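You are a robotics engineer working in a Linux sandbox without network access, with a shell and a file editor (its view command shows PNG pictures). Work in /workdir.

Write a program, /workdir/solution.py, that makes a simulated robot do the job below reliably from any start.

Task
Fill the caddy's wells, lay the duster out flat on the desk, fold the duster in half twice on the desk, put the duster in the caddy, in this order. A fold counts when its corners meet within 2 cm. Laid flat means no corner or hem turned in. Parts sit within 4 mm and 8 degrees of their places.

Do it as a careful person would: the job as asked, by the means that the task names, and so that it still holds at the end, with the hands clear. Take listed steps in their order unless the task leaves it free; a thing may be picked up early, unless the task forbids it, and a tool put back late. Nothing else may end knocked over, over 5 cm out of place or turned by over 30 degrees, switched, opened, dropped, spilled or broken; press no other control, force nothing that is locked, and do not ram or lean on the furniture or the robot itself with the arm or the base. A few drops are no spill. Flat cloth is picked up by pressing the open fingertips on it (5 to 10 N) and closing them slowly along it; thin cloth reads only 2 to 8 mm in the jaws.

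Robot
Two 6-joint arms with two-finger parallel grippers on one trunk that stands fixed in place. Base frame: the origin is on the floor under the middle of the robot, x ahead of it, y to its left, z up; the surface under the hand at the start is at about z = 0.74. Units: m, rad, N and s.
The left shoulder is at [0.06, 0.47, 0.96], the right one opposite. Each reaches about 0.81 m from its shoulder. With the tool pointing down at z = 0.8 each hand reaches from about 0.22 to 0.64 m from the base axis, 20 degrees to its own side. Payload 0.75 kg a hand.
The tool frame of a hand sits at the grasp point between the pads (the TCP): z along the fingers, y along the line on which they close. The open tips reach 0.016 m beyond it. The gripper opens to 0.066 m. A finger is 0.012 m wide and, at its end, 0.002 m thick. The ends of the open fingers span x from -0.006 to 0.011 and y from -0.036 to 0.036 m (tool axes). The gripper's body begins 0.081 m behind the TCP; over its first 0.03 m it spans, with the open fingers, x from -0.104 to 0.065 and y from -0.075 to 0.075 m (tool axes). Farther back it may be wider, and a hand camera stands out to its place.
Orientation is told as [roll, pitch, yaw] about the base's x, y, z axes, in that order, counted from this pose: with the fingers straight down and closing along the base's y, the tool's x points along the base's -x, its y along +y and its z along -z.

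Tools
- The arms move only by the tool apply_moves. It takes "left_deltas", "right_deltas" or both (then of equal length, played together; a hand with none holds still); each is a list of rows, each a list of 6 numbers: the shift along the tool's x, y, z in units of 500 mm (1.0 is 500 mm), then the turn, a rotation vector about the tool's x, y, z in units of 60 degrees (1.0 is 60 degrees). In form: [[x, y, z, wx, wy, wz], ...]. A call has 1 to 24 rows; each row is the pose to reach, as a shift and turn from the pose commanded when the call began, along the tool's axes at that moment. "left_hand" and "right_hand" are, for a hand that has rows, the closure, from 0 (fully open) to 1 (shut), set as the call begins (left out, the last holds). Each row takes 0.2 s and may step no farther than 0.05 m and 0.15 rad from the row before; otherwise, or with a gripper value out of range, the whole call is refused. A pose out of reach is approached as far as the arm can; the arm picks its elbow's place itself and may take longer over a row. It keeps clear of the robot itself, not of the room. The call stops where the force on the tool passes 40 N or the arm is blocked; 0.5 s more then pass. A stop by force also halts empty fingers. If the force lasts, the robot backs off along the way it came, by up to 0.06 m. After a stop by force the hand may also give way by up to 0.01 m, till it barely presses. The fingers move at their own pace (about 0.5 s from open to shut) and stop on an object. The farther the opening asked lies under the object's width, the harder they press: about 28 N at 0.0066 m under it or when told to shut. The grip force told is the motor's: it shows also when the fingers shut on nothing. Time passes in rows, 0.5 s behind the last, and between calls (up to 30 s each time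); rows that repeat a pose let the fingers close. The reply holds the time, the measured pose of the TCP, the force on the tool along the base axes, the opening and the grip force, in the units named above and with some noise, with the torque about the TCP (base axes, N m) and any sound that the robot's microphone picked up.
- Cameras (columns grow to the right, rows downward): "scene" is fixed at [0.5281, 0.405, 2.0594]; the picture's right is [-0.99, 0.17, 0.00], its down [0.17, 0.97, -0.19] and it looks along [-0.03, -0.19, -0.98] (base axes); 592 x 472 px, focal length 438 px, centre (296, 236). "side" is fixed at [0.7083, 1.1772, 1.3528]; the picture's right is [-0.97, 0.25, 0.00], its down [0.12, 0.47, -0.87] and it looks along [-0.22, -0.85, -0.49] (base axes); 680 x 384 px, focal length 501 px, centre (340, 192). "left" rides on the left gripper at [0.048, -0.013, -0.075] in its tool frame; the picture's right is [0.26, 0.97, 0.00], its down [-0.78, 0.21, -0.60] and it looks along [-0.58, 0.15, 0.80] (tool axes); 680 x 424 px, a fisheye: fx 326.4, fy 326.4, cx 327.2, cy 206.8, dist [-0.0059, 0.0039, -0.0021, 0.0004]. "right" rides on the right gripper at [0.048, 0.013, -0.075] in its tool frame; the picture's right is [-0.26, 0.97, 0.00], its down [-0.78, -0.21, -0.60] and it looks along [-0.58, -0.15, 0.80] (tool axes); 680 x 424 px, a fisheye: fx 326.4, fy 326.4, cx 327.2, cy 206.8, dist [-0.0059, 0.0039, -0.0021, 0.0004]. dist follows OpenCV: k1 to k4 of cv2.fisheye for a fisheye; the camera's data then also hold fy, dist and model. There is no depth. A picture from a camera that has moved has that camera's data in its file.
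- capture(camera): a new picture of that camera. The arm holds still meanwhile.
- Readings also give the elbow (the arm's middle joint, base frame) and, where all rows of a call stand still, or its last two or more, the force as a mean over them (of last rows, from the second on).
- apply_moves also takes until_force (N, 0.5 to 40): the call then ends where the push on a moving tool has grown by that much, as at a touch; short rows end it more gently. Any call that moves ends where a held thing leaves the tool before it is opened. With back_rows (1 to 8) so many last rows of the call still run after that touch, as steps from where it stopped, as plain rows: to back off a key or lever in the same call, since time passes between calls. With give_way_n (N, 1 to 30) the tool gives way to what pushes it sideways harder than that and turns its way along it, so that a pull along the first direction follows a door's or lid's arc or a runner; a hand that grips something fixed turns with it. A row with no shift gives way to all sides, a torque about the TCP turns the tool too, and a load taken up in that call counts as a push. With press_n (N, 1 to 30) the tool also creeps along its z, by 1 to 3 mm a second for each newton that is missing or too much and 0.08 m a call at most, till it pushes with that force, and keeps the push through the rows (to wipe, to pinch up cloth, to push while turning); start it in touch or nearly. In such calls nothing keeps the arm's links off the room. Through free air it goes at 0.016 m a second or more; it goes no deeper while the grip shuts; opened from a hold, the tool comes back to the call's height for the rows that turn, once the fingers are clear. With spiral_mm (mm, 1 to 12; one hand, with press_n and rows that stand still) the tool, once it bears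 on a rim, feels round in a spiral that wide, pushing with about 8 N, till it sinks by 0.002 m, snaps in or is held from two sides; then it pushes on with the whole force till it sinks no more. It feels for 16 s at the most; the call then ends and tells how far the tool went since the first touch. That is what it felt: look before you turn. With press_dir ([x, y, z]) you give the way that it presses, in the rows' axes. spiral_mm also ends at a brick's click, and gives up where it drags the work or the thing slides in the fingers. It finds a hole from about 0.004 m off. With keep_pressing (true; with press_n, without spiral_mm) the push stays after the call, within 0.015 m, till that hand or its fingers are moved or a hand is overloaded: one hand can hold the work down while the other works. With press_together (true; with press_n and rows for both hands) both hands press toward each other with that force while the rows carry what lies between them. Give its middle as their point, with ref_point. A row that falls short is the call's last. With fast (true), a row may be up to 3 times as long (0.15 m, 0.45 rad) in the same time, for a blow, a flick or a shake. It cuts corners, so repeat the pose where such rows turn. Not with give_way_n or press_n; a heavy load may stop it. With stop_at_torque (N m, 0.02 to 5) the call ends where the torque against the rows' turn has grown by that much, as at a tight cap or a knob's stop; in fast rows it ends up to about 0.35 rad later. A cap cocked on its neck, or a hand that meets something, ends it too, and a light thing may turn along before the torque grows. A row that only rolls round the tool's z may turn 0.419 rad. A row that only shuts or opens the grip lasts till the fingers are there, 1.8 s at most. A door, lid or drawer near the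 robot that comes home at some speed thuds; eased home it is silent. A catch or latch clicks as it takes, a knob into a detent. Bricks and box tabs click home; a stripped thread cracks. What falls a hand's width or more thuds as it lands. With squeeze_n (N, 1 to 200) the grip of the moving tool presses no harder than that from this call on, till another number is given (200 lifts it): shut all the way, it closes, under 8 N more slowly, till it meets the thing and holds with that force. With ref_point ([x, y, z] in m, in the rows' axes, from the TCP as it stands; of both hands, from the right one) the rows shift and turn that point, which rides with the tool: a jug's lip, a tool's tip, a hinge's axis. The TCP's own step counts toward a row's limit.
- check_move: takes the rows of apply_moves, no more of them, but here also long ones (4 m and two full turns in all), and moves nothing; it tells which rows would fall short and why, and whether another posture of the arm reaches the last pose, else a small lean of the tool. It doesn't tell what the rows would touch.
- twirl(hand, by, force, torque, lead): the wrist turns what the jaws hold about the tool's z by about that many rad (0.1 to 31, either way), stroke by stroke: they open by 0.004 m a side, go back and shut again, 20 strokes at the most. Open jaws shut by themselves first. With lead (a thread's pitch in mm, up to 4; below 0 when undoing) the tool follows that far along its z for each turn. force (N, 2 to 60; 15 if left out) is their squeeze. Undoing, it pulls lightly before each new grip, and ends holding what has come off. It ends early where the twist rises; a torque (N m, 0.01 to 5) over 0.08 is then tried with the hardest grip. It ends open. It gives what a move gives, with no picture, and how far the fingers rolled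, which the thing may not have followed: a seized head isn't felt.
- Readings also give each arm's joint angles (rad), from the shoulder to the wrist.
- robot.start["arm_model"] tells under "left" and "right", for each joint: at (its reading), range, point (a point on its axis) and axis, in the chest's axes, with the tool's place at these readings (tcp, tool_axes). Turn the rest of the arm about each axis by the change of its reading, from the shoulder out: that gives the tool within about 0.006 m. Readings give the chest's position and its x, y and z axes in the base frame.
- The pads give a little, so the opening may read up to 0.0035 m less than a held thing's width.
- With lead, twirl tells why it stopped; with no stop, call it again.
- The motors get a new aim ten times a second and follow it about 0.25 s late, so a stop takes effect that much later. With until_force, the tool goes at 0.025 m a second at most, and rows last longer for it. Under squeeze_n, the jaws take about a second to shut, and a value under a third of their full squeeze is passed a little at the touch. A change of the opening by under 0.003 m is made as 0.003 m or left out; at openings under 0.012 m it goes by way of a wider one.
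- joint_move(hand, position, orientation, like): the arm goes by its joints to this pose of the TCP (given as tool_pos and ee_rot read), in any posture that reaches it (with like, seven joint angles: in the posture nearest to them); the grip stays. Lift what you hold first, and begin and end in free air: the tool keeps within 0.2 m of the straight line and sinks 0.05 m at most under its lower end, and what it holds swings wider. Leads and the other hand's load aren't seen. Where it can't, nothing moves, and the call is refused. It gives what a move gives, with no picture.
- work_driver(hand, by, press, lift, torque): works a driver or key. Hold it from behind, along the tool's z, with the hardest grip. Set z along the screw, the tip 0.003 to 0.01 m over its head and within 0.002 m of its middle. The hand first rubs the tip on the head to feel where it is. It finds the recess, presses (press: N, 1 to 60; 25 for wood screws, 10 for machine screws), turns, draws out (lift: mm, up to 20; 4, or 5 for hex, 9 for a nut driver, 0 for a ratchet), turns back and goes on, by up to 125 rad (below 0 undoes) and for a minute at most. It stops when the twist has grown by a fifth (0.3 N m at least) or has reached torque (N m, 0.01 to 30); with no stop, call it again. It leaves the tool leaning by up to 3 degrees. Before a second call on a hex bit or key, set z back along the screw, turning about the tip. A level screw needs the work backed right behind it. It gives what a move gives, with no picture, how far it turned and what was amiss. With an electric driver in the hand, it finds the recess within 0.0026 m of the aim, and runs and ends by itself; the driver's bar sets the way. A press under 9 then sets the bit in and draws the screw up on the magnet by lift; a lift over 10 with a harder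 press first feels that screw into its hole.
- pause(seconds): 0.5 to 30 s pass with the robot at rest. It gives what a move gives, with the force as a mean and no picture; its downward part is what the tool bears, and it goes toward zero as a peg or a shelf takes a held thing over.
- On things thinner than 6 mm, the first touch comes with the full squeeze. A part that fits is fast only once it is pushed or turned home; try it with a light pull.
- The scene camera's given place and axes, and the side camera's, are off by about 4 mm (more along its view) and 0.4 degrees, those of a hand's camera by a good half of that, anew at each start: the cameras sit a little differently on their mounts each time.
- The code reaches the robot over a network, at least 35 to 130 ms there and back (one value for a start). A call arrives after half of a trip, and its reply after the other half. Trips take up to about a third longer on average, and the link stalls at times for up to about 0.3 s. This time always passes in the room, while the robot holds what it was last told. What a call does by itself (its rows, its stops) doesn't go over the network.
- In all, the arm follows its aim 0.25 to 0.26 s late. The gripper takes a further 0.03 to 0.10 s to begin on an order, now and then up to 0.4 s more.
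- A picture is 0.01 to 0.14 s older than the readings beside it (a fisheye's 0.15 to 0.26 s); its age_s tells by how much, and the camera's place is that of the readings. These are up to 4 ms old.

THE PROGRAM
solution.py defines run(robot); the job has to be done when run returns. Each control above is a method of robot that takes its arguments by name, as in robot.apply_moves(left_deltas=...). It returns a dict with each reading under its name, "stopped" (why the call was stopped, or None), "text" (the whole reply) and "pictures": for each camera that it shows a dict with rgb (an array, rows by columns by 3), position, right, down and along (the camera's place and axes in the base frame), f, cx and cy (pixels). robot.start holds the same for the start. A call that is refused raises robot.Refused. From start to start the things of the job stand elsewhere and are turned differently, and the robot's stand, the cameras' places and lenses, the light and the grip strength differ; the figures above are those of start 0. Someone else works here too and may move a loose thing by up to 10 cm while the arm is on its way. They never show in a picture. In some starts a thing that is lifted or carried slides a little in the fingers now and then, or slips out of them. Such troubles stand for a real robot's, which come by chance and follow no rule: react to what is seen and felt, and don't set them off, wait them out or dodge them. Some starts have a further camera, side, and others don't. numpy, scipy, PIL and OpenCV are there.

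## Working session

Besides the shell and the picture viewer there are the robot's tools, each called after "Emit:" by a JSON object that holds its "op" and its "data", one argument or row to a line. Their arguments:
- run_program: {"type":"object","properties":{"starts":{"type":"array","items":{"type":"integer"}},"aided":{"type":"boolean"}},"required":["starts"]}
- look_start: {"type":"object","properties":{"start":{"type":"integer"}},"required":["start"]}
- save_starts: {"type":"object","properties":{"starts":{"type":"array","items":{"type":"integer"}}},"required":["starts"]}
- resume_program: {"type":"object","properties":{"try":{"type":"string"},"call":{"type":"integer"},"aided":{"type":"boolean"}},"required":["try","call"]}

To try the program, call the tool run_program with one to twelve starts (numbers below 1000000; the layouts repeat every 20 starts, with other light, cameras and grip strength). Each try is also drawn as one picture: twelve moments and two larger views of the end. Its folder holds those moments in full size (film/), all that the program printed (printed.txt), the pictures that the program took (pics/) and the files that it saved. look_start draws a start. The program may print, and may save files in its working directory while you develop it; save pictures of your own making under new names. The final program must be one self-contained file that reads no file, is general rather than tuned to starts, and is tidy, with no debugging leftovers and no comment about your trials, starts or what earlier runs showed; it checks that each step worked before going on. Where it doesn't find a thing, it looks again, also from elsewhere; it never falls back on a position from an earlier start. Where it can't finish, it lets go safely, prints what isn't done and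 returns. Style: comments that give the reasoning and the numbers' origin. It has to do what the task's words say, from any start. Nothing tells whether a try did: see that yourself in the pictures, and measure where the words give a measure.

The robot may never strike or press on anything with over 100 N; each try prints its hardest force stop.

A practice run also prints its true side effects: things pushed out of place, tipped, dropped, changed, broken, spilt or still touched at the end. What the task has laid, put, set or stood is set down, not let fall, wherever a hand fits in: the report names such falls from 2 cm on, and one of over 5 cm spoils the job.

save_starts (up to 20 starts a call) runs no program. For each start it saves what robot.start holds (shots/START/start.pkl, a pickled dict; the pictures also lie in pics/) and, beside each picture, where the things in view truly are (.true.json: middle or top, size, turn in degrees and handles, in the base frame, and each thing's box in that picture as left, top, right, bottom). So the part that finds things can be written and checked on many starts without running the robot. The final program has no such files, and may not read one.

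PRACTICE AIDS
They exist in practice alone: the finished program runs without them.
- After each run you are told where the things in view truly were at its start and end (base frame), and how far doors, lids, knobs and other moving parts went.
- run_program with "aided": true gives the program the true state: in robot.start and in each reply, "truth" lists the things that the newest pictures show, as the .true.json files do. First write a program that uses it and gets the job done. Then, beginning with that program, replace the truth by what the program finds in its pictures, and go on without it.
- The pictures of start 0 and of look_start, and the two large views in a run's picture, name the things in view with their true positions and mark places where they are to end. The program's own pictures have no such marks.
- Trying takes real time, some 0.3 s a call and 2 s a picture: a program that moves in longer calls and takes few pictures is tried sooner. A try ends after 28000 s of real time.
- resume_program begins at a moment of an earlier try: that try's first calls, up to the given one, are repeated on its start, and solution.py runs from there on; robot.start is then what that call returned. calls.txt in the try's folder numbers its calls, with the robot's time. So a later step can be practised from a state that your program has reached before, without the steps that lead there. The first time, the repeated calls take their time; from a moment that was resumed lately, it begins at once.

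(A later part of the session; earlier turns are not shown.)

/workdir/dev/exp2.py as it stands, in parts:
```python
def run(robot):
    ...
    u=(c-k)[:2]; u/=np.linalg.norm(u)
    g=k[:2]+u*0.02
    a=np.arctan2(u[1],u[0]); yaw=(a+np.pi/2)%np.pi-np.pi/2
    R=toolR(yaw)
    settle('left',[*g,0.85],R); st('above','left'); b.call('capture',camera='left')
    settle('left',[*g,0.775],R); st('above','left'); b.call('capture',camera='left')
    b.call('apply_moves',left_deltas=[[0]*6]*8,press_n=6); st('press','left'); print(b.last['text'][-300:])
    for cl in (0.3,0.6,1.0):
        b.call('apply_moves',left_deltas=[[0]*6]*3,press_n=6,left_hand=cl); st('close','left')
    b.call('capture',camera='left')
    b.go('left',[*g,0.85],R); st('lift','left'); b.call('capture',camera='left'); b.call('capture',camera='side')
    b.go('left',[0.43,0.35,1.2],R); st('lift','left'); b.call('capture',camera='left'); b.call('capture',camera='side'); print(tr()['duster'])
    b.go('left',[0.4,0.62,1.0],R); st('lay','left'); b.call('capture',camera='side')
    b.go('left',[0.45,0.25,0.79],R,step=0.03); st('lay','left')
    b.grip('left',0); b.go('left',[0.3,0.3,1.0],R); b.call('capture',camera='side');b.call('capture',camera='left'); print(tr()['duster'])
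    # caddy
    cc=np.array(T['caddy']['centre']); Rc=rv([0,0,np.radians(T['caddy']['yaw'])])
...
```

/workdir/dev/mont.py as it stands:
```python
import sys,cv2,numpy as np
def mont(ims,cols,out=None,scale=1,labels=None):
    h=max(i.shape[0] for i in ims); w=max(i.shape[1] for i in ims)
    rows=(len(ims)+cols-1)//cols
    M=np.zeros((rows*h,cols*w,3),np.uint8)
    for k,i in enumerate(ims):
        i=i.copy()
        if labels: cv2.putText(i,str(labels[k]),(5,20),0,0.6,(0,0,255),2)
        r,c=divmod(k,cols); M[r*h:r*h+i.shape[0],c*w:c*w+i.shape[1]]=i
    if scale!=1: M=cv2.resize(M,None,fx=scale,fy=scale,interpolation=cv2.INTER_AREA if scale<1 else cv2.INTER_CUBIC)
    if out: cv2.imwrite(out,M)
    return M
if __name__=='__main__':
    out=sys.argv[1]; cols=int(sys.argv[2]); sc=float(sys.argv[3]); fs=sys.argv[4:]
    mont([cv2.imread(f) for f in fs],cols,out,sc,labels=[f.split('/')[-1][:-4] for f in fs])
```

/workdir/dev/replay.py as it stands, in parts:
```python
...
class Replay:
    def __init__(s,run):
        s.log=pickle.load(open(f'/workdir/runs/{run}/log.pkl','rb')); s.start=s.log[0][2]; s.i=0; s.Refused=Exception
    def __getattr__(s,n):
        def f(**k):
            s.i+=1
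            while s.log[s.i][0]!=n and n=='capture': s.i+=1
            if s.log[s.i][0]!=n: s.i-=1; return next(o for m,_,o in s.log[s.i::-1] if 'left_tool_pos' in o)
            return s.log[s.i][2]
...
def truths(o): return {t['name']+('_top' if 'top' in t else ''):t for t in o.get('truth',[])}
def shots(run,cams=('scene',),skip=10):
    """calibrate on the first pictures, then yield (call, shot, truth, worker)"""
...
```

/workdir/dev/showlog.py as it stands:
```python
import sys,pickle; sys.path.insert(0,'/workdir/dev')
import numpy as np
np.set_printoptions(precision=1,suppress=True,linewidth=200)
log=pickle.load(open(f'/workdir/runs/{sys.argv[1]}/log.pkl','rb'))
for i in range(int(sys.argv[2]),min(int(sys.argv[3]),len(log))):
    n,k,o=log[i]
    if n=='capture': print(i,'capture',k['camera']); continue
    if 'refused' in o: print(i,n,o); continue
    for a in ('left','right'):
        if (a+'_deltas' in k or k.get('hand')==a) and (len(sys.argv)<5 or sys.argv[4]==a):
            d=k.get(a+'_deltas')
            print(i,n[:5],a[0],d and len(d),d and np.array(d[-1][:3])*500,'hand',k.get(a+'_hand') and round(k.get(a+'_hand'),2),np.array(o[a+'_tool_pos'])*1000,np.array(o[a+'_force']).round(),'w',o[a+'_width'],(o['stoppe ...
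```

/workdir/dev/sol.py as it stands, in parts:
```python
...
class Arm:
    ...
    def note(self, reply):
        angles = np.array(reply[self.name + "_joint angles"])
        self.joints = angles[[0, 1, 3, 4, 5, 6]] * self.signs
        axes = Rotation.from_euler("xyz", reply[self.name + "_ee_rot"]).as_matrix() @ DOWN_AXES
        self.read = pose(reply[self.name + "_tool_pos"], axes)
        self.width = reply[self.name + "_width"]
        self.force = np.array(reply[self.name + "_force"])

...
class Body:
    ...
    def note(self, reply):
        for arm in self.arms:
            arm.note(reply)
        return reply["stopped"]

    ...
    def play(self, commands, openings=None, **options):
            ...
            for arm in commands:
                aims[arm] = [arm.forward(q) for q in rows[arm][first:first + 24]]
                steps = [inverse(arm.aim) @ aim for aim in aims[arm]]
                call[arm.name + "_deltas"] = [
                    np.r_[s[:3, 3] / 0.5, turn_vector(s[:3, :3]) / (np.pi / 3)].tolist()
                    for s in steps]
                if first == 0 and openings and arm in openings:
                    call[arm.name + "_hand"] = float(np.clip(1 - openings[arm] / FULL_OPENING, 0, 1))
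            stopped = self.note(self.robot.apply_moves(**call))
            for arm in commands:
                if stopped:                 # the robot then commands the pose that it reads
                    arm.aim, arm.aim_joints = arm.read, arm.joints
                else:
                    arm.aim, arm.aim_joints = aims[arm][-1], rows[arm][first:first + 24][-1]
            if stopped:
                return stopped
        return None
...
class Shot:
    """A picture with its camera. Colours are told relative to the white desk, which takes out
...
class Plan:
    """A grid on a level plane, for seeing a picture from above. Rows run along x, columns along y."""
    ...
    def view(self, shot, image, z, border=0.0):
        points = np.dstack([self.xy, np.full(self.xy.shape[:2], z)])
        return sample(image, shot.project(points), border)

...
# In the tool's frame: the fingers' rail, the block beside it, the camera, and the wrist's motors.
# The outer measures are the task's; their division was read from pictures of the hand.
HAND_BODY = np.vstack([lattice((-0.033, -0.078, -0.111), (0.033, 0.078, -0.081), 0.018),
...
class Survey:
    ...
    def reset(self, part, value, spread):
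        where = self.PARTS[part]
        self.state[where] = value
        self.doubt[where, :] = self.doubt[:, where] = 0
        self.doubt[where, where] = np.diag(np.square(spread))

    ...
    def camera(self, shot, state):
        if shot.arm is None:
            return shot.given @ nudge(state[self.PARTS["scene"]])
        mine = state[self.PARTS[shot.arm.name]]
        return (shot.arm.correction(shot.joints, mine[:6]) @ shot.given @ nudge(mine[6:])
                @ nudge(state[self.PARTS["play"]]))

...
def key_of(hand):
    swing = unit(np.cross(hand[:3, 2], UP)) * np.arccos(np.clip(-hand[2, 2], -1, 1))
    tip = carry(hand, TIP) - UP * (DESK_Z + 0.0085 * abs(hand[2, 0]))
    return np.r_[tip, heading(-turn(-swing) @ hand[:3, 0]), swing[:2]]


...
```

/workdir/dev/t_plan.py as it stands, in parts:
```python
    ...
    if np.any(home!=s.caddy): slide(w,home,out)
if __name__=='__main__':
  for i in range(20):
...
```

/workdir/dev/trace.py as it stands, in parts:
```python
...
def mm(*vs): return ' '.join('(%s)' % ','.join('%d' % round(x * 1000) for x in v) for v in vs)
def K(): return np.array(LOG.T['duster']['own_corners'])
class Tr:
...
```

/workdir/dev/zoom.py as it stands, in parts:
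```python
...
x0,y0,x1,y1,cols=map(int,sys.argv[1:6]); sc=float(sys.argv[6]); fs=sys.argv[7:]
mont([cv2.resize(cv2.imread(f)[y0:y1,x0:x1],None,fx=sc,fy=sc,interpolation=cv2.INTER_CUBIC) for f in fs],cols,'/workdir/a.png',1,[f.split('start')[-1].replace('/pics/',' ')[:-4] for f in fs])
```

Emit:
{"op": "run_program", "data": {
  "starts": [100,106,109,111,117,120,126,129,131,137,140,149],
  "aided": true
}}

```text
start 100: the program ran to its end; ended at 507 s after 310 calls; force stops 0; side effects: none; picture: runs/019_start100/film.png
truly, at the start (base frame, m): caddy middle [0.658, -0.248, 0.76], turned 158.0 degrees; polish bottle middle [0.415, -0.307, 0.797], turned 150.0 degrees; pot brush middle [0.317, -0.331, 0.776], turned -156.0 degrees; pumice block middle [0.409, -0.189, 0.775], turned -67.0 degrees; dry sponge middle [0.377, -0.412, 0.782], turned -104.0 degrees; duster middle [0.425, 0.207, 0.762], its own corners [[0.549, 0.235, 0.761], [0.466, 0.282, 0.743], [0.351, 0.147, 0.744], [0.496, 0.093, 0.743]], 28% lying open; desk top [0.599, 0.09, 0.74], turned 90.0 degrees; caddy top [0.671, -0.217, 0.745], turned 158.0 degrees
truly, at the end (base frame, m): caddy middle [0.658, -0.248, 0.76], turned 158.0 degrees; polish bottle middle [0.415, -0.307, 0.797], turned 150.0 degrees; pot brush middle [0.317, -0.331, 0.776], turned -156.0 degrees; pumice block middle [0.409, -0.189, 0.775], turned -67.0 degrees; dry sponge middle [0.377, -0.412, 0.782], turned -104.0 degrees; duster middle [0.456, 0.128, 0.743], its own corners [[0.609, 0.287, 0.747], [0.298, 0.283, 0.745], [0.303, -0.034, 0.743], [0.609, -0.017, 0.76]], 100% lying open; desk top [0.599, 0.09, 0.74], turned 90.0 degrees; caddy top [0.671, -0.217, 0.745], turned 158.0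 degrees
 71   105s flat 0.28] [drag  3.5 0.48] [far  3.5 2.6 O 0.98] [slide (23,2) 0.98]
 96   141s fold1 in15 sw28 (-10,-7,3) (-11,-6,12) (156,310,155,322)  2.3 2.6 sh (19,4) sh (6,4)
118   172s fold2 0.5 (-10,-5,3) (-5,-9,10) (-4,8,18) (151,168,160,155)  4.6 sh (5,-6)
310   507s END [TOSS  5.8 0.23] [drag  4.1 0.28] [drag  2.3 0.31] [drag  4.6 0.28] [TOSS  5.5 0.37] [drag  3.8 0.40] [drag  3.2 0.39] [TOSS  4.3 0.38] [drag  2.9 0.38] [drag  2.0 0.40] [TOSS  2.6 0.42] [far  2.6 4.1 O 0.92] [near  3.8 2.9 Ot
<run_path>.Trouble: not flat
 [('run', 2204), ('spread', 2195)]

start 106: the program ran to its end; ended at 170 s after 123 calls; force stops 2, the hardest at 40 N; side effects: none; picture: runs/019_start106/film.png
truly, at the start (base frame, m): caddy middle [0.623, -0.329, 0.76], turned -35.0 degrees; polish bottle middle [0.379, -0.306, 0.797], turned -153.0 degrees; pot brush middle [0.301, -0.269, 0.776], turned 94.0 degrees; pumice block middle [0.356, -0.467, 0.775], turned 30.0 degrees; dry sponge middle [0.331, -0.196, 0.782], turned -90.0 degrees; duster middle [0.492, 0.225, 0.76], its own corners [[0.621, 0.19, 0.761], [0.573, 0.285, 0.743], [0.414, 0.207, 0.743], [0.491, 0.087, 0.746]], 29% lying open; desk top [0.599, -0.01, 0.74], turned 90.0 degrees; caddy top [0.603, -0.357, 0.745], turned -35.0 degrees
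truly, at the end (base frame, m): caddy middle [0.623, -0.329, 0.76], turned -35.0 degrees; polish bottle middle [0.379, -0.306, 0.797], turned -153.0 degrees; pot brush middle [0.301, -0.269, 0.776], turned 94.0 degrees; pumice block middle [0.356, -0.467, 0.775], turned 30.0 degrees; dry sponge middle [0.331, -0.196, 0.782], turned -90.0 degrees; duster middle [0.453, 0.119, 0.743], its own corners [[0.637, 0.245, 0.745], [0.324, 0.293, 0.743], [0.276, -0.01, 0.744], [0.571, -0.063, 0.752]], 98% lying open; desk top [0.599, -0.01, 0.74], turned 90.0 degrees; caddy top [0.603, -0.357, 0.745], turned -35.0 degrees
 73   100s flat 0.29] [drag  5.1 0.58] [far  3.1 3.9 O 0.99] [slide (17,-35) 1.00]
  [call 83 stopped: in row 4 (left hand): the force on the tool passed its limit a]
 89   120s fold1 failed MISS 29.3 26.1
108   151s flat 0.98] [slide (20,-14) 1.00] [slide (5,-3) 1.00]
  [call 118 stopped: in row 4 (left hand): the force on the tool passed its limit a]
123   170s fold1 failed MISS 29.3 26.1

start 109: the program ran to its end; ended at 441 s after 298 calls; force stops 1, the hardest at 40 N; side effects: none; picture: runs/019_start109/film.png
truly, at the start (base frame, m): caddy middle [0.653, -0.269, 0.76], turned 165.0 degrees; polish bottle middle [0.432, -0.348, 0.797], turned 115.0 degrees; pot brush middle [0.434, -0.488, 0.776], turned 166.0 degrees; pumice block middle [0.382, -0.275, 0.775], turned 69.0 degrees; dry sponge middle [0.385, -0.127, 0.782], turned 84.0 degrees; duster middle [0.479, 0.211, 0.762], its own corners [[0.598, 0.245, 0.757], [0.526, 0.289, 0.743], [0.4, 0.142, 0.744], [0.565, 0.116, 0.743]], 29% lying open; desk top [0.649, 0.04, 0.74], turned 90.0 degrees; caddy top [0.662, -0.236, 0.745], turned 165.0 degrees
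truly, at the end (base frame, m): caddy middle [0.653, -0.269, 0.76], turned 165.0 degrees; polish bottle middle [0.432, -0.348, 0.797], turned 115.0 degrees; pot brush middle [0.434, -0.488, 0.776], turned 166.0 degrees; pumice block middle [0.382, -0.275, 0.775], turned 69.0 degrees; dry sponge middle [0.385, -0.127, 0.782], turned 84.0 degrees; duster middle [0.506, 0.022, 0.753], its own corners [[0.586, -0.05, 0.745], [0.572, -0.048, 0.743], [0.573, -0.037, 0.771], [0.595, -0.052, 0.753]], 27% lying open; desk top [0.649, 0.04, 0.74], turned 90.0 degrees; caddy top [0.662, -0.236, 0.745], turned 165.0 degrees
 71    98s flat 0.29] [drag  2.9 0.46] [near  5.3 6.2 Ot 1.00] [slide (10,-17) 1.00]
 94   131s fold1 in35 sw15 (7,5,16) (14,-17,12) (156,312,152,317)  3.0 3.8 sh (16,15) sh (-6,16)
115   158s fold2 0.5 (9,5,6) (20,-1,11) (-4,16,22) (169,167,157,150)  5.1 sh (11,-4)
235   351s flat [TOSS  7.8 0.28] [drag  3.7 0.28] [drag  2.1 0.29] [TOSS  4.6 0.37] [drag  3.0 0.48] [drag  5.0 0.52] [far  3.2 4.2 O 0.99] [slide (40,9) 1.00]
256   382s fold1 in15 sw28 (17,2,1) (14,-11,6) (156,310,155,317)  3.2 7.2 sh (16,4) sh (8,1)
277   411s fold2 0.38 (16,1,0) (21,-4,12) (-2,18,29) (162,163,155,152)  5.0 sh (7,-7)
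  [call 291 stopped: in row 6 (right hand): the force on the tool passed its limit ]
298   441s stow 0.5 False (14,-2,2) (23,-4,10) (1,11,28) top 0.786  13.1 GIVEUP [12.6]

start 111: the program ran to its end; ended at 182 s after 127 calls; force stops 0; side effects: none; picture: runs/019_start111/film.png
truly, at the start (base frame, m): caddy middle [0.577, -0.308, 0.76], turned 28.0 degrees; polish bottle middle [0.288, -0.269, 0.797], turned 147.0 degrees; pot brush middle [0.414, -0.58, 0.776], turned -7.0 degrees; pumice block middle [0.355, -0.372, 0.775], turned -104.0 degrees; dry sponge middle [0.304, -0.118, 0.782], turned 93.0 degrees; duster middle [0.437, 0.124, 0.766], its own corners [[0.548, 0.073, 0.743], [0.5, 0.184, 0.743], [0.372, 0.111, 0.743], [0.437, -0.011, 0.751]], 23% lying open; desk top [0.549, -0.06, 0.74], turned 90.0 degrees; caddy top [0.593, -0.339, 0.745], turned 28.0 degrees
truly, at the end (base frame, m): caddy middle [0.577, -0.308, 0.76], turned 28.0 degrees; polish bottle middle [0.288, -0.269, 0.797], turned 147.0 degrees; pot brush middle [0.414, -0.58, 0.776], turned -7.0 degrees; pumice block middle [0.355, -0.372, 0.775], turned -104.0 degrees; dry sponge middle [0.304, -0.118, 0.782], turned 93.0 degrees; duster middle [0.466, 0.123, 0.743], its own corners [[0.69, 0.124, 0.743], [0.47, 0.344, 0.745], [0.244, 0.122, 0.744], [0.463, -0.095, 0.753]], 100% lying open; desk top [0.549, -0.06, 0.74], turned 90.0 degrees; caddy top [0.593, -0.339, 0.745], turned 28.0 degrees
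127   182s END 0.23] [drag  3.0 0.64] [drag  7.4 0.88] [slide (97,0) 1.00] [slide (-20,-22) 1.00] [slide (-3,0) 1.00] [slide (-2,-1) 1.00] [slide (-3,-1) 1.00] [slide (-2,0) 1.00] [slide (-2,0) 1.00] [slide (-2,0) 1.00] [slide (-2,-1) 1.00] [slide (-2,-1)
<run_path>.Trouble: not flat
 [('run', 2204), ('spread', 2195)]

start 117: the program ran to its end; ended at 199 s after 126 calls; force stops 0; side effects: none; picture: runs/019_start117/film.png
truly, at the start (base frame, m): caddy middle [0.672, -0.3, 0.76], turned -30.0 degrees; polish bottle middle [0.451, -0.355, 0.797], turned 84.0 degrees; pot brush middle [0.386, -0.222, 0.776], turned 171.0 degrees; pumice block middle [0.361, -0.353, 0.775], turned 14.0 degrees; dry sponge middle [0.325, -0.127, 0.782], turned -92.0 degrees; duster middle [0.38, 0.298, 0.762], its own corners [[0.5, 0.239, 0.757], [0.471, 0.332, 0.743], [0.297, 0.296, 0.744], [0.324, 0.173, 0.757]], 28% lying open; desk top [0.549, 0.04, 0.74], turned 90.0 degrees; caddy top [0.655, -0.329, 0.745], turned -30.0 degrees
truly, at the end (base frame, m): caddy middle [0.672, -0.3, 0.76], turned -30.0 degrees; polish bottle middle [0.451, -0.355, 0.797], turned 84.0 degrees; pot brush middle [0.386, -0.222, 0.776], turned 171.0 degrees; pumice block middle [0.361, -0.353, 0.775], turned 14.0 degrees; dry sponge middle [0.325, -0.127, 0.782], turned -92.0 degrees; duster middle [0.472, 0.126, 0.743], its own corners [[0.442, -0.097, 0.743], [0.681, 0.1, 0.743], [0.505, 0.345, 0.75], [0.258, 0.162, 0.745]], 98% lying open; desk top [0.549, 0.04, 0.74], turned 90.0 degrees; caddy top [0.655, -0.329, 0.745], turned -30.0 degrees
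126   199s END 0.28] [drag  4.2 0.60] [drag  2.7 0.97] [slide (94,-175) 0.99] [slide (2,-6) 0.99] [slide (0,-3) 0.99] [slide (0,-3) 0.99] [slide (0,-3) 0.98] [slide (0,-3) 0.99] [slide (0,-3) 0.99] [slide (0,-3) 0.98] [slide (0,-3) 0.98] [slide (0,-4)
<run_path>.Trouble: not flat
 [('run', 2204), ('spread', 2195)]

start 120: the program ran to its end; ended at 157 s after 118 calls; force stops 3, the hardest at 43 N; side effects: none; picture: runs/019_start120/film.png
truly, at the start (base frame, m): caddy middle [0.658, -0.248, 0.76], turned 158.0 degrees; polish bottle middle [0.415, -0.307, 0.797], turned 150.0 degrees; pot brush middle [0.317, -0.331, 0.776], turned -156.0 degrees; pumice block middle [0.409, -0.189, 0.775], turned -67.0 degrees; dry sponge middle [0.377, -0.412, 0.782], turned -104.0 degrees; duster middle [0.425, 0.207, 0.762], its own corners [[0.549, 0.235, 0.761], [0.466, 0.282, 0.743], [0.351, 0.147, 0.744], [0.496, 0.093, 0.743]], 28% lying open; desk top [0.599, 0.09, 0.74], turned 90.0 degrees; caddy top [0.671, -0.217, 0.745], turned 158.0 degrees
truly, at the end (base frame, m): caddy middle [0.658, -0.248, 0.76], turned 158.0 degrees; polish bottle middle [0.415, -0.307, 0.797], turned 150.0 degrees; pot brush middle [0.317, -0.331, 0.776], turned -156.0 degrees; pumice block middle [0.409, -0.189, 0.775], turned -67.0 degrees; dry sponge middle [0.377, -0.412, 0.782], turned -104.0 degrees; duster middle [0.45, 0.133, 0.743], its own corners [[0.614, 0.285, 0.743], [0.299, 0.285, 0.743], [0.294, -0.023, 0.743], [0.594, -0.028, 0.748]], 98% lying open; desk top [0.599, 0.09, 0.74], turned 90.0 degrees; caddy top [0.671, -0.217, 0.745], turned 158.0 degrees
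  [call 77 stopped: in row 2 (right hand): the force on the tool passed its limit ]
 82   111s flat 0.28] [drag  5.0 0.56] [drag  3.6 0.71] [far  3.0 4.0 O 0.99]
  [call 92 stopped: in row 5 (left hand): the force on the tool passed its limit a]
 98   131s fold1 failed MISS 35.6 26.1
103   138s flat 1.00]
  [call 113 stopped: in row 5 (left hand): the force on the tool passed its limit a]
118   157s fold1 failed MISS 29.7 26.1

start 126: the program ran to its end; ended at 403 s after 270 calls; force stops 1, the hardest at 40 N; side effects: none; picture: runs/019_start126/film.png
truly, at the start (base frame, m): caddy middle [0.623, -0.329, 0.76], turned -35.0 degrees; polish bottle middle [0.379, -0.306, 0.797], turned -153.0 degrees; pot brush middle [0.301, -0.269, 0.776], turned 94.0 degrees; pumice block middle [0.356, -0.467, 0.775], turned 30.0 degrees; dry sponge middle [0.331, -0.196, 0.782], turned -90.0 degrees; duster middle [0.492, 0.225, 0.76], its own corners [[0.621, 0.19, 0.761], [0.573, 0.285, 0.743], [0.414, 0.207, 0.743], [0.491, 0.087, 0.746]], 29% lying open; desk top [0.599, -0.01, 0.74], turned 90.0 degrees; caddy top [0.603, -0.357, 0.745], turned -35.0 degrees
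truly, at the end (base frame, m): caddy middle [0.623, -0.329, 0.76], turned -35.0 degrees; polish bottle middle [0.379, -0.306, 0.797], turned -153.0 degrees; pot brush middle [0.301, -0.269, 0.776], turned 94.0 degrees; pumice block middle [0.356, -0.467, 0.775], turned 30.0 degrees; dry sponge middle [0.331, -0.196, 0.782], turned -90.0 degrees; duster middle [0.452, 0.115, 0.743], its own corners [[0.618, 0.265, 0.743], [0.304, 0.27, 0.747], [0.289, -0.032, 0.743], [0.59, -0.048, 0.757]], 98% lying open; desk top [0.599, -0.01, 0.74], turned 90.0 degrees; caddy top [0.603, -0.357, 0.745], turned -35.0 degrees
 91   128s flat 0.29] [drag  4.1 0.57] [far  4.8 2.4 O 0.84] [near  3.7 4.1 I 0.99]
114   161s fold1 in15 sw15 (17,-4,9) (15,-5,19) (157,311,156,313)  3.4 3.7 sh (4,-2) sh (-2,-1)
255   384s flat [TOSS  4.1 0.36] [drag  3.1 0.40] [far  4.1 5.4 O 0.52] [far MISS 38.8 39.1 0.52] [far MISS 38.8 39.1 0.52] [TOSS  3.4 0.27] [drag  4.8 0.27] [near  9.2 9.5 Ot 0.73] [near  4.1 4.1 I 1.00]
  [call 265 stopped: in row 5 (left hand): the force on the tool passed its limit a]
270   403s fold1 failed MISS 28.9 25.8

start 129: the program ran to its end; ended at 178 s after 127 calls; force stops 2, the hardest at 43 N; side effects: none; picture: runs/019_start129/film.png
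truly, at the start (base frame, m): caddy middle [0.653, -0.268, 0.76], turned 165.0 degrees; polish bottle middle [0.432, -0.348, 0.797], turned 115.0 degrees; pot brush middle [0.434, -0.488, 0.776], turned 166.0 degrees; pumice block middle [0.383, -0.275, 0.775], turned 69.0 degrees; dry sponge middle [0.385, -0.127, 0.782], turned 84.0 degrees; duster middle [0.479, 0.211, 0.762], its own corners [[0.598, 0.245, 0.757], [0.526, 0.29, 0.743], [0.4, 0.142, 0.744], [0.565, 0.116, 0.743]], 29% lying open; desk top [0.649, 0.04, 0.74], turned 90.0 degrees; caddy top [0.662, -0.236, 0.745], turned 165.0 degrees
truly, at the end (base frame, m): caddy middle [0.653, -0.268, 0.76], turned 165.0 degrees; polish bottle middle [0.432, -0.348, 0.797], turned 115.0 degrees; pot brush middle [0.434, -0.488, 0.776], turned 166.0 degrees; pumice block middle [0.383, -0.275, 0.775], turned 69.0 degrees; dry sponge middle [0.385, -0.127, 0.782], turned 84.0 degrees; duster middle [0.481, 0.121, 0.743], its own corners [[0.365, 0.307, 0.745], [0.671, 0.238, 0.743], [0.59, -0.066, 0.743], [0.29, 0.006, 0.74]], 99% lying open; desk top [0.649, 0.04, 0.74], turned 90.0 degrees; caddy top [0.662, -0.236, 0.745], turned 165.0 degrees
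 71    97s flat 0.29] [drag  2.5 0.46] [near  3.7 5.7 Ot 1.00] [slide (8,-24) 1.00]
  [call 81 stopped: in row 5 (left hand): the force on the tool passed its limit a]
 86   116s fold1 failed MISS 29.4 26.0
112   158s flat 0.99] [slide (17,-5) 1.00] [slide (6,0) 1.00] [slide (2,0) 1.00]
  [call 122 stopped: in row 5 (left hand): the force on the tool passed its limit a]
127   178s fold1 failed MISS 30.1 26.0

start 131: the program ran to its end; ended at 515 s after 335 calls; force stops 0; side effects: none; picture: runs/019_start131/film.png
truly, at the start (base frame, m): caddy middle [0.577, -0.308, 0.76], turned 28.0 degrees; polish bottle middle [0.288, -0.269, 0.797], turned 147.0 degrees; pot brush middle [0.414, -0.58, 0.776], turned -7.0 degrees; pumice block middle [0.355, -0.372, 0.775], turned -104.0 degrees; dry sponge middle [0.304, -0.118, 0.782], turned 93.0 degrees; duster middle [0.437, 0.124, 0.766], its own corners [[0.548, 0.073, 0.743], [0.5, 0.184, 0.743], [0.372, 0.111, 0.743], [0.437, -0.011, 0.751]], 23% lying open; desk top [0.549, -0.06, 0.74], turned 90.0 degrees; caddy top [0.593, -0.339, 0.745], turned 28.0 degrees
truly, at the end (base frame, m): caddy middle [0.577, -0.308, 0.76], turned 28.0 degrees; polish bottle middle [0.288, -0.269, 0.797], turned 147.0 degrees; pot brush middle [0.414, -0.58, 0.776], turned -7.0 degrees; pumice block middle [0.355, -0.372, 0.775], turned -104.0 degrees; dry sponge middle [0.304, -0.118, 0.782], turned 93.0 degrees; duster middle [0.466, 0.124, 0.744], its own corners [[0.318, 0.285, 0.743], [0.562, 0.28, 0.743], [0.559, -0.037, 0.743], [0.308, -0.026, 0.745]], 89% lying open; desk top [0.549, -0.06, 0.74], turned 90.0 degrees; caddy top [0.593, -0.339, 0.745], turned 28.0 degrees
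122   180s flat 0.23] [drag  6.9 0.34] [drag  2.5 0.70] [drag  7.1 0.75] [far  5.7 3.9 O 0.91] [near  3.0 4.6 I 0.95] [slide (25,0) 1.00]
147   214s fold1 in15 sw15 (21,4,2) (14,-8,12) (162,309,140,312)  3.2 3.2 sh (4,-13) sh (7,-8)
335   515s END [TOSS  4.1 0.36] [drag  3.7 0.38] [far  3.9 6.9 O 0.51] [far MISS 38.9 39.6 0.51] [far MISS 38.9 39.6 0.51] [TOSS  4.1 0.36] [drag  4.6 0.43] [drag  4.6 0.50] [drag  4.6 0.50] [near  5.7 6.2 Ot 0.54] [TOSS  4.8 GIVEUP [4.8] 0.54] [near  5.1 9.4 Ot 0.58] [near  2.8 3.9 I
<run_path>.Trouble: not flat
 [('run', 2204), ('spread', 2195)]

start 137: the program ran to its end; ended at 479 s after 326 calls; force stops 2, the hardest at 40 N; side effects: none; picture: runs/019_start137/film.png
truly, at the start (base frame, m): caddy middle [0.672, -0.3, 0.76], turned -30.0 degrees; polish bottle middle [0.451, -0.355, 0.797], turned 84.0 degrees; pot brush middle [0.386, -0.222, 0.776], turned 171.0 degrees; pumice block middle [0.361, -0.353, 0.775], turned 14.0 degrees; dry sponge middle [0.325, -0.127, 0.782], turned -92.0 degrees; duster middle [0.38, 0.298, 0.762], its own corners [[0.5, 0.239, 0.757], [0.471, 0.332, 0.743], [0.297, 0.296, 0.744], [0.324, 0.173, 0.757]], 28% lying open; desk top [0.549, 0.04, 0.74], turned 90.0 degrees; caddy top [0.655, -0.329, 0.745], turned -30.0 degrees
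truly, at the end (base frame, m): caddy middle [0.672, -0.3, 0.76], turned -30.0 degrees; polish bottle middle [0.451, -0.355, 0.797], turned 84.0 degrees; pot brush middle [0.386, -0.222, 0.776], turned 171.0 degrees; pumice block middle [0.361, -0.353, 0.775], turned 14.0 degrees; dry sponge middle [0.325, -0.127, 0.782], turned -92.0 degrees; duster middle [0.408, 0.022, 0.758], its own corners [[0.483, -0.049, 0.743], [0.433, -0.026, 0.774], [0.332, 0.113, 0.743], [0.485, -0.055, 0.75]], 29% lying open; desk top [0.549, 0.04, 0.74], turned 90.0 degrees; caddy top [0.655, -0.329, 0.745], turned -30.0 degrees
132   185s flat 0.28] [drag  5.0 0.51] [far  4.7 4.0 O 0.70] [far MISS 39.2 38.9 0.70] [far MISS 39.2 38.9 0.70] [TOSS  4.3 GIVEUP [4.3] 0.70] [near  3.2 3.6 I 0.96] [near  3.6 4.3 Ot 1.00]
155   216s fold1 in15 sw28 (-1,-3,5) (10,-6,5) (155,312,154,318)  2.9 5.0 sh (16,5) sh (13,5)
175   243s fold2 0.38 (-2,-3,6) (17,-14,9) (-4,6,36) (169,168,151,162)  4.7 sh (11,-10)
256   378s flat [TOSS  4.3 0.26] [drag  3.6 0.41] [far  2.5 4.3 O 0.50] [far MISS 39.2 38.5 0.50] [near  4.0 4.3 Ot 1.00]
280   412s fold1 in35 sw28 (25,10,0) (26,-12,10) (166,313,152,317)  3.2 2.9 sh (1,-4) sh (4,-6)
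301   442s fold2 0.38 (25,8,0) (34,10,4) (3,22,33) (171,163,161,157)  4.0 sh (7,-19)
  [call 311 stopped: in row 5 (right hand): the force on the tool passed its limit ]
  [call 317 stopped: in row 13 (right hand): the arm was blocked (hand on the other]
  [call 318 stopped: in row 3 (right hand): the force on the tool passed its limit ]
326   479s stow 0.35 False (50,-23,-31) (52,-29,-24) (-101,139,-31) top 0.8 fz [14]  8.6 GIVEUP [7.9]

start 140: the program ran to its end; ended at 310 s after 197 calls; force stops 1, the hardest at 41 N; side effects: none; picture: runs/019_start140/film.png
truly, at the start (base frame, m): caddy middle [0.658, -0.248, 0.76], turned 158.0 degrees; polish bottle middle [0.416, -0.306, 0.797], turned 150.0 degrees; pot brush middle [0.317, -0.331, 0.776], turned -156.0 degrees; pumice block middle [0.409, -0.189, 0.775], turned -67.0 degrees; dry sponge middle [0.377, -0.412, 0.782], turned -104.0 degrees; duster middle [0.425, 0.208, 0.762], its own corners [[0.549, 0.235, 0.761], [0.466, 0.282, 0.743], [0.351, 0.147, 0.744], [0.496, 0.093, 0.743]], 28% lying open; desk top [0.599, 0.09, 0.74], turned 90.0 degrees; caddy top [0.671, -0.216, 0.745], turned 158.0 degrees
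truly, at the end (base frame, m): caddy middle [0.658, -0.248, 0.76], turned 158.0 degrees; polish bottle middle [0.416, -0.306, 0.797], turned 150.0 degrees; pot brush middle [0.317, -0.331, 0.776], turned -156.0 degrees; pumice block middle [0.409, -0.189, 0.775], turned -67.0 degrees; dry sponge middle [0.377, -0.412, 0.782], turned -104.0 degrees; duster middle [0.467, 0.112, 0.744], its own corners [[0.319, -0.047, 0.745], [0.307, 0.259, 0.748], [0.622, 0.272, 0.743], [0.619, -0.043, 0.743]], 98% lying open; desk top [0.599, 0.09, 0.74], turned 90.0 degrees; caddy top [0.671, -0.216, 0.745], turned 158.0 degrees
 64    90s flat 0.28] [drag  2.5 0.43] [near  5.0 5.8 Ot 1.00]
 86   122s fold1 in15 sw15 (9,-2,16) (-2,-9,19) (152,314,151,312)  2.9 2.9 sh (-1,-3) sh (-13,3)
181   289s flat [TOSS  5.0 0.35] [drag  4.7 0.38] [far  4.7 4.0 O 0.51] [near  5.8 2.9 Ot 0.69] [near  2.5 2.9 I 1.00]
  [call 191 stopped: in row 5 (left hand): the force on the tool passed its limit a]
197   310s fold1 failed MISS 28.8 25.9

start 149: the program ran to its end; ended at 480 s after 318 calls; force stops 2, the hardest at 40 N; side effects: none; picture: runs/019_start149/film.png
truly, at the start (base frame, m): caddy middle [0.653, -0.268, 0.76], turned 165.0 degrees; polish bottle middle [0.432, -0.348, 0.797], turned 115.0 degrees; pot brush middle [0.434, -0.488, 0.776], turned 166.0 degrees; pumice block middle [0.383, -0.275, 0.775], turned 69.0 degrees; dry sponge middle [0.385, -0.127, 0.782], turned 84.0 degrees; duster middle [0.479, 0.211, 0.762], its own corners [[0.598, 0.245, 0.757], [0.526, 0.29, 0.743], [0.4, 0.142, 0.744], [0.565, 0.116, 0.743]], 29% lying open; desk top [0.649, 0.04, 0.74], turned 90.0 degrees; caddy top [0.662, -0.236, 0.745], turned 165.0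 degrees
truly, at the end (base frame, m): caddy middle [0.653, -0.268, 0.76], turned 165.0 degrees; polish bottle middle [0.432, -0.348, 0.797], turned 115.0 degrees; pot brush middle [0.434, -0.488, 0.776], turned 166.0 degrees; pumice block middle [0.383, -0.275, 0.775], turned 69.0 degrees; dry sponge middle [0.385, -0.127, 0.782], turned 84.0 degrees; duster middle [0.437, 0.034, 0.757], its own corners [[0.572, -0.039, 0.747], [0.42, 0.083, 0.789], [0.364, 0.114, 0.75], [0.364, 0.133, 0.743]], 36% lying open; desk top [0.649, 0.04, 0.74], turned 90.0 degrees; caddy top [0.662, -0.236, 0.745], turned 165.0 degrees
 71    97s flat 0.29] [drag  2.5 0.46] [near  3.7 5.7 Ot 1.00] [slide (9,-19) 1.00]
 94   128s fold1 in15 sw15 (1,0,22) (0,-5,18) (150,318,153,319)  2.8 2.8 sh (-3,-1) sh (-5,-4)
114   155s fold2 0.38 (7,-3,10) (13,-5,19) (16,17,26) (159,167,152,155)  4.8 sh (12,-3)
251   385s flat [TOSS  6.4 0.27] [drag  2.5 0.31] [drag  3.9 0.28] [TOSS  3.0 0.43] [near  5.7 7.8 Ot 0.58] [near  3.9 2.8 I 0.91] [near  3.9 5.3 Ot 1.00] [slide (31,1) 1.00]
275   419s fold1 in15 sw28 (-5,-2,10) (-8,-4,9) (155,313,156,322)  2.8 2.3 sh (19,3) sh (12,0)
295   447s fold2 0.5 (-4,-2,6) (-4,-22,11) (3,-5,24) (152,165,160,156)  5.7 sh (7,-7)
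  [call 310 stopped: in row 10 (right hand): the force on the tool passed its limit]
  [call 315 stopped: (right hand): the arm was blocked; the commanded pose is now t]
  [call 317 stopped: (right hand): the force on the tool passed its limit at 40 N (]
318   480s stow 0.5 False (-152,122,42) (-208,153,3) (-208,172,-4) top 0.792  8.0 GIVEUP [5.7]
```

```bash
cd /workdir; python3 dev/showlog.py 019_start106 79 86 | cut -c1-260; python3 dev/showlog.py 019_start109 286 294 right| cut -c1-260;  python3 dev/showlog.py 019_start137 306 319 right| cut -c1-260; python3 dev/showlog.py 019_start149 304 318 right | cut -c1-260; python3 - <<'E'
import pickle
for r,i in ((106,83),(109,291),(137,311),(137,317),(149,310),(149,315)):
    l=pickle.load(open(f'/workdir/runs/019_start{r}/log.pkl','rb')); print(r,l[i][2]['stopped'])
E
```

```text
79 apply l 5 [ -2.4 -13.3 102.7] hand None [319.3 261.2 827. ] [ 1. -4. 14.] w 0.039  
80 capture left
81 apply l 3 [-0.9  3.4 45.5] hand None [326.7 261.9 781.6] [ 0.  1. 14.] w 0.039  
81 apply r 3 [-7.6 -5.8 41.4] hand None [302.9  45.3 763.1] [ -9. -25.  -6.] w 0.0394  
82 apply l 2 [ -3.7   5.4 -13. ] hand None [325.9 263.5 782.3] [ 8. -2. -1.] w 0.039  
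82 apply r 2 [ -5.3  -0.9 -23.1] hand None [301.3  47.3 763. ] [  4.   4. -12.] w 0.0394  
83 apply l 4 [  3.9 -13.4  32.9] hand None [330.2 259.1 775.8] [0. 1. 5.] w 0.039 in row 4 (left hand): the force on the tool passed its limit a 
83 apply r 4 [ 7.3  7.4 48.8] hand None [301.4  46.9 757.1] [-0. -0.  2.] w 0.0394 in row 4 (left hand): the force on the tool passed its limit a 
84 apply l 2 [ 0.1 -0.5  3. ] hand None [331.4 258.6 775.9] [2. 2. 6.] w 0.039  
84 apply r 2 [-0.4  1.1  9.9] hand None [301.8  47.3 757.1] [-13. -29.  10.] w 0.0398  
85 apply l 2 [ 0.1 -0.4  2.6] hand None [332.5 258.  776.1] [2. 0. 6.] w 0.039  
85 apply r 2 [-0.1  0.1  1.2] hand None [301.8  47.5 757.1] [ -7. -17.  11.] w 0.0398  
286 apply r 3 [-7.8 11.6 43.2] hand None [514.2 -12.6 793. ] [-18. -19.  10.] w 0.0528  
287 apply r 2 [3.3 1.1 2.3] hand None [514.3 -11.7 792.1] [-19. -22.  11.] w 0.0528  
288 apply r 7 [ 5.4 -4.9 28.2] hand None [516.1  -9.1 766.6] [-18. -25.  15.] w 0.0526  
289 apply r 2 [-0.8  2.  -5.6] hand None [516.1  -9.3 766.7] [-17. -24.  11.] w 0.0525  
290 apply r 3 [0. 0. 0.] hand 1.0 [516.1  -9.4 766.2] [ -6. -12.  11.] w 0.0131  
291 apply r 24 [-208.   -64.7 -308.7] hand None [523.6 -23.6 780.9] [-5. -5. -0.] w 0.0126 in row 6 (right hand): the force on the tool passed its limit  
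292 apply r 1 [ 0.2  0.9 -0.2] hand 0.42 [522.7 -24.2 779.1] [12. 12.  0.] w 0.0386  
293 apply r 7 [ -31.9   23.7 -123.2] hand None [527.3 -24.  887.5] [ 0.  1. -5.] w 0.0386  
306 apply r 1 [0. 0. 0.] hand 0.2 [ 123.4 -235.  1082.2] [2. 2. 0.] w 0.0529  
307 joint r None None hand None [543.8 -62.1 921.9] [-13. -11.  -1.] w 0.0529  
308 apply r 5 [ 48.7 -50.8  98.7] hand None [546.2 -63.8 807.3] [3. 2. 4.] w 0.0529  
309 capture right
310 apply r 3 [-18.8   9.4  44.6] hand None [575.3 -41.2 775.3] [-17. -13.   2.] w 0.0529  
311 apply r 5 [  9.9 -11.1  24.6] hand None [579.6 -37.3 764.5] [4. 3. 2.] w 0.0533 in row 5 (right hand): the force on the tool passed its limit  
312 apply r 2 [ 3.9 -3.9  8.3] hand None [580.6 -36.6 764.6] [-12.  -9.   7.] w 0.0533  
313 apply r 2 [ 3.6 -3.5  7.6] hand None [581.5 -35.5 764.7] [-18. -13.  14.] w 0.0533  
314 apply r 2 [-2.4  2.3 -5. ] hand None [581.6 -35.4 764.7] [-5. -4.  7.] w 0.0533  
315 apply r 2 [ 3.3 -3.3  7.1] hand None [582.7 -35.1 764.5] [-18. -14.  14.] w 0.0533  
316 apply r 3 [0. 0. 0.] hand 1.0 [583.2 -30.6 763.2] [-2. -1.  9.] w 0.0086  
317 apply r 24 [-203.6  -11.7 -304.1] hand None [578.1 -17.8 809.5] [15. 13. -1.] w 0.0079 in row 13 (right hand): the arm was blocked (hand on the other 
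318 apply r 24 [-191.1 -221.8 -196.8] hand None [578.6 -13.  814.5] [13. 12.  1.] w 0.0079 in row 3 (right hand): the force on the tool passed its limit  
304 apply r 3 [-8.7 15.1 41. ] hand None [514.9 -39.2 777.6] [-17. -17.   4.] w 0.0534  
305 apply r 5 [  0.7 -10.9  24.6] hand None [516.7 -37.1 765.4] [-18. -16.  18.] w 0.0536  
306 apply r 2 [-0.8  2.  -5.6] hand None [516.8 -37.1 765.4] [-9. -8. 15.] w 0.0534  
307 apply r 2 [-0.8  2.  -5.6] hand None [516.7 -37.2 765.5] [-17. -15.   8.] w 0.0531  
308 apply r 2 [ 0.8 -2.   5.7] hand None [516.9 -37.1 765.4] [-24. -20.  13.] w 0.0534  
309 apply r 3 [0. 0. 0.] hand 1.0 [521.1 -36.8 764.5] [-12. -12.  10.] w 0.008  
310 apply r 24 [-161.6  -84.8 -231.4] hand None [529.3 -32.6 819.1] [-12. -13.  -2.] w 0.0057 in row 10 (right hand): the force on the tool passed its limit 
311 apply r 13 [150.   75.4  18. ] hand None [392.   33.7 789. ] [-12. -22.   3.] w 0.0057  
312 apply r 1 [0. 0. 0.] hand 0.52 [390.8  35.1 788.8] [3. 5. 4.] w 0.0317  
313 apply r 6 [ -10.9    8.1 -111.6] hand None [390.1  42.  897.9] [-13. -22.  -4.] w 0.0317  
316 apply r 4 [   9.6  -21.6 -149.8] hand None [385.7  36.7 927.3] [16. 24.  1.] w 0.0317  ['right hand out of reach, approached as far as the arm can: row 2 (row 2: the arm would meet the other arm; short by 0.029 m and 0.017 rad)']
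317 joint r None None hand None [347.1 -32.2 956.9] [ -6. -15.  -1.] w 0.0317 (right hand): the force on the tool passed its limit at 40 N ( 
106 stopped in row 4 (left hand): the force on the tool passed its limit at 40 N (the readings are from after the stop) (hand on the other arm); the commanded pose is now the measured one
109 stopped in row 6 (right hand): the force on the tool passed its limit at 40 N (the readings are from after the stop) (hand on the other arm); the commanded pose is now the measured one
137 stopped in row 5 (right hand): the force on the tool passed its limit at 40 N (the readings are from after the stop); the commanded pose is now the measured one
137 stopped in row 13 (right hand): the arm was blocked (hand on the other arm); the commanded pose is now the measured one
149 stopped in row 10 (right hand): the force on the tool passed its limit at 40 N (the readings are from after the stop) (hand on the other arm); the commanded pose is now the measured one
149 stopped (right hand): the arm was blocked; the commanded pose is now the measured one
```

```bash
cd /workdir && cat > dev/t_fold.py <<'E'
from replay import *
import re,glob
def mm(v): return '(%s)'%','.join('%4d'%round(x*1000) for x in v)
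def folds(run,which):
    t=open(f'/workdir/runs/{run}/printed.txt').read()
    ends=[(int(m[0]),m[1]) for m in re.findall(r'(\d+) +\d+s '+which+r' ([^f].*)',t)]
    if not ends: return
    w=next(shots(run))[3]; l=pickle.load(open(f'/workdir/runs/{run}/log.pkl','rb'))
    for e,txt in ends:
        c=max(i for i in range(e) if l[i][0]=='apply_moves' and l[i][1].get('left_hand')==1.0)
        o=min(i for i in range(c+1,e) if l[i][0]=='apply_moves' and 'left_hand' in l[i][1])
        def K(i): return np.array(truths(l[i][2])['duster']['own_corners'])-[0,0,.74]
        def tip(i,a):
            while 'left_tool_pos' not in l[i][2]: i-=1
            w.body.note(l[i][2]); return sol.key_of(a.pose)[:3]
        caps=[i for i in range(c,o) if l[i][0]=='capture']; pre=max(i for i in range(c) if l[i][0]=='capture')
        yield w,l,txt,pre,c,caps,o,e,K,tip
if __name__=='__main__':
  for run in sys.argv[1:]:
    for w,l,txt,pre,c,caps,o,e,K,tip in folds(run,'fold1'):
        print(run[4:],txt.split(')')[0].split('(')[0],txt[txt.index('sh'):])
        k=K(pre); s=np.argsort(k[:,0]); near=s[:2][np.argsort(k[s[:2],1])]; far=s[2:][np.argsort(k[s[2:],1])]
        for j,a in enumerate((w.right,w.left)):
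            n,f=near[j],far[j]; L=caps[j]
            print('  ',a.name[0],'pre tip-cor',mm(tip(c-1,a)-k[n]),'closed',mm((tip(c,a)-k[n])[:2]),'look held-tip',mm(K(L)[n]-tip(L,a)),'drawn',mm((K(L)[f]-k[f])[:2]),'end tip-far',mm(tip(o-1,a)-K(L)[f]),'far moved',mm((K(e)[f]-K(L)[f])[:2]),'top-tip',mm((K(e)[n]-tip(o-1,a))[:2]),'err',mm(K(e)[n]-K(e)[f]))
E
cd dev; python3 t_fold.py 019_start{100,109,126,131,137,140,149} 2>&1 | cut -c1-250
```

```text
start100 in15 sw28  sh (19,4) sh (6,4)
   r pre tip-cor (  13,  14,   0) closed (  15,  15) look held-tip (  -6, -12,  -2) drawn ( -76,   9) end tip-far ( -16,   8,   5) far moved (  -2,   3) top-tip (   4, -12) err ( -10,  -7,   3)
   l pre tip-cor (   5, -16,   1) closed (   5, -16) look held-tip (  -3,  19,  10) drawn ( -87,   9) end tip-far ( -21, -20,   3) far moved (   3,   1) top-tip (  13,  15) err ( -11,  -6,  12)
start109 in35 sw15  sh (16,15) sh (-6,16)
   r pre tip-cor (  16,  38,   3) closed (  18,  39) look held-tip ( -12, -33,   6) drawn ( -80,  26) end tip-far (  -8,  35,  13) far moved (   7,  -2) top-tip (  22, -32) err (   7,   5,  16)
   l pre tip-cor (   4, -40,   0) closed (   4, -40) look held-tip (   9,  28,  14) drawn (-100,  29) end tip-far ( -19, -42,   9) far moved (   8,  -1) top-tip (  41,  24) err (  14, -17,  12)
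start109 in15 sw28  sh (16,4) sh (8,1)
   r pre tip-cor (  10,  16,   2) closed (  13,  16) look held-tip (  -4,  -7,   4) drawn ( -83,   2) end tip-far ( -12,   6,  -3) far moved (   6,  -1) top-tip (  35,  -5) err (  17,   2,   1)
   l pre tip-cor (   3, -11, -22) closed (   2, -11) look held-tip (  -1,   6,  20) drawn ( -83,   3) end tip-far ( -15, -24,  13) far moved (  -4,   2) top-tip (  25,  15) err (  14, -11,   6)
start126 in15 sw15  sh (4,-2) sh (-2,-1)
   r pre tip-cor (   9,  13,  -3) closed (  12,  14) look held-tip (  -2,  -8,   9) drawn ( -92,   4) end tip-far ( -11,  13,   2) far moved (  -3,   0) top-tip (  25, -17) err (  17,  -4,   9)
   l pre tip-cor (  13, -15,   1) closed (  11, -15) look held-tip (   0,  14,  -1) drawn ( -98,   2) end tip-far ( -11, -18,   7) far moved (  -8,   1) top-tip (  18,  14) err (  15,  -5,  19)
start131 in15 sw15  sh (4,-13) sh (7,-8)
   r pre tip-cor (  19,  17,  -5) closed (  21,  18) look held-tip ( -12, -15,  14) drawn ( -96,  -6) end tip-far (  -3,  13,   5) far moved (  -1,  -2) top-tip (  23, -11) err (  21,   4,   2)
   l pre tip-cor (  17,  -8,   2) closed (  19,  -9) look held-tip (  -5,   8,  -1) drawn ( -82, -12) end tip-far ( -18, -20,  11) far moved (  -8,   4) top-tip (  24,  16) err (  14,  -8,  12)
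start137 in15 sw28  sh (16,5) sh (13,5)
   r pre tip-cor (   8,  15,   0) closed (  10,  16) look held-tip (  -4, -10,   9) drawn ( -80,   2) end tip-far (  -9,  12,  -1) far moved (   8,   3) top-tip (  16, -12) err (  -1,  -3,   5)
   l pre tip-cor (   8, -13, -20) closed (   7, -14) look held-tip (  -5,   5,  20) drawn ( -86,  10) end tip-far ( -11, -19,  12) far moved (  -3,   2) top-tip (  18,  15) err (  10,  -6,   5)
start137 in35 sw28  sh (1,-4) sh (4,-6)
   r pre tip-cor (   8,  37,  -1) closed (   9,  37) look held-tip (   3, -23,  16) drawn ( -93, -13) end tip-far ( -15,  33,  10) far moved (  23,  10) top-tip (  63, -13) err (  25,  10,   0)
   l pre tip-cor (  15, -33,  -3) closed (  15, -34) look held-tip (  -7,  22,  24) drawn ( -94,  -8) end tip-far (  -3, -40,   5) far moved ( -21,   7) top-tip (   8,  35) err (  26, -12,  10)
start140 in15 sw15  sh (-1,-3) sh (-13,3)
   r pre tip-cor (  11,  15,   1) closed (  11,  17) look held-tip (  -6,  -9,  -3) drawn ( -97,   3) end tip-far ( -11,  13,   7) far moved (  -5,   1) top-tip (  15, -14) err (   9,  -2,  16)
   l pre tip-cor (   5, -16,  -2) closed (   5, -17) look held-tip (  -2,  10,  -2) drawn (-105,  12) end tip-far ( -18, -21,   2) far moved (   0,  -1) top-tip (  16,  11) err (  -2,  -9,  19)
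start149 in15 sw15  sh (-3,-1) sh (-5,-4)
   r pre tip-cor (  12,  18,   3) closed (  12,  19) look held-tip (  -6, -11,  -4) drawn (-100,   8) end tip-far ( -11,  13,   4) far moved (  -6,   0) top-tip (   6, -13) err (   1,   0,  22)
   l pre tip-cor (   6, -17,  -1) closed (   6, -17) look held-tip (   0,  12,  -3) drawn ( -97,   8) end tip-far ( -18, -19,   9) far moved (  -7,  -1) top-tip (  11,  13) err (   0,  -5,  18)
start149 in15 sw28  sh (19,3) sh (12,0)
   r pre tip-cor (  10,  18,   0) closed (   9,  21) look held-tip (  -4, -14,  12) drawn ( -81,  -4) end tip-far ( -10,  14,   5) far moved (  20,   7) top-tip (  25,  -9) err (  -5,  -2,  10)
   l pre tip-cor (   8, -15,  -1) closed (  11, -16) look held-tip (  -2,  13,   0) drawn ( -80,  -6) end tip-far ( -20, -19,   9) far moved ( -14,   3) top-tip (  -2,  18) err (  -8,  -4,   9)
```

```bash
cd /workdir && cat > dev/t_peek.py <<'E'
from t_fold import *
from mont import mont
import cv2
ims=[]; which=sys.argv[1]
for run in sys.argv[2:]:
    for w,l,txt,pre,c,caps,o,e,K,tip in folds(run,which):
        i=min(i for i in range(e+1,len(l)) if l[i][0]=='capture'); j=i
        while 'left_tool_pos' not in l[j][2]: j-=1
        w.body.note(l[j][2]); s=w.survey; shot=sol.Shot(l[i][2]['pictures']['left'],w.left); s.reset('play',0,[.0008]*3+[.004]*3); shot.pose=s.camera(shot,s.state)
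        k=K(e); m=k.mean(0)
        plan=sol.Plan((m[0]-.17,m[1]-.0),(m[0]+.07,m[1]+.21),.00075) if which=='fold1' else sol.Plan((m[0]-.18,m[1]-.05),(m[0]+.05,m[1]+.18),.00075)
        im=np.clip(plan.view(shot,shot.colour,.75 if which=='fold1' else .758)[...,::-1]*230,0,255).astype(np.uint8).copy()
        cv2.putText(im,run[9:]+' '+txt.split(' (')[0],(2,14),0,.5,(0,0,255),1); cv2.putText(im,' '.join(re.findall(r'\(\S+\)',txt)[:2 if which=='fold1' else 3]),(2,30),0,.45,(0,0,255),1); ims.append(im)
mont(ims,5,'/workdir/a.png',1)
E
cd dev; python3 t_peek.py fold1 019_start{100,109,126,131,137,140,149}
```

```text
(no output)
```

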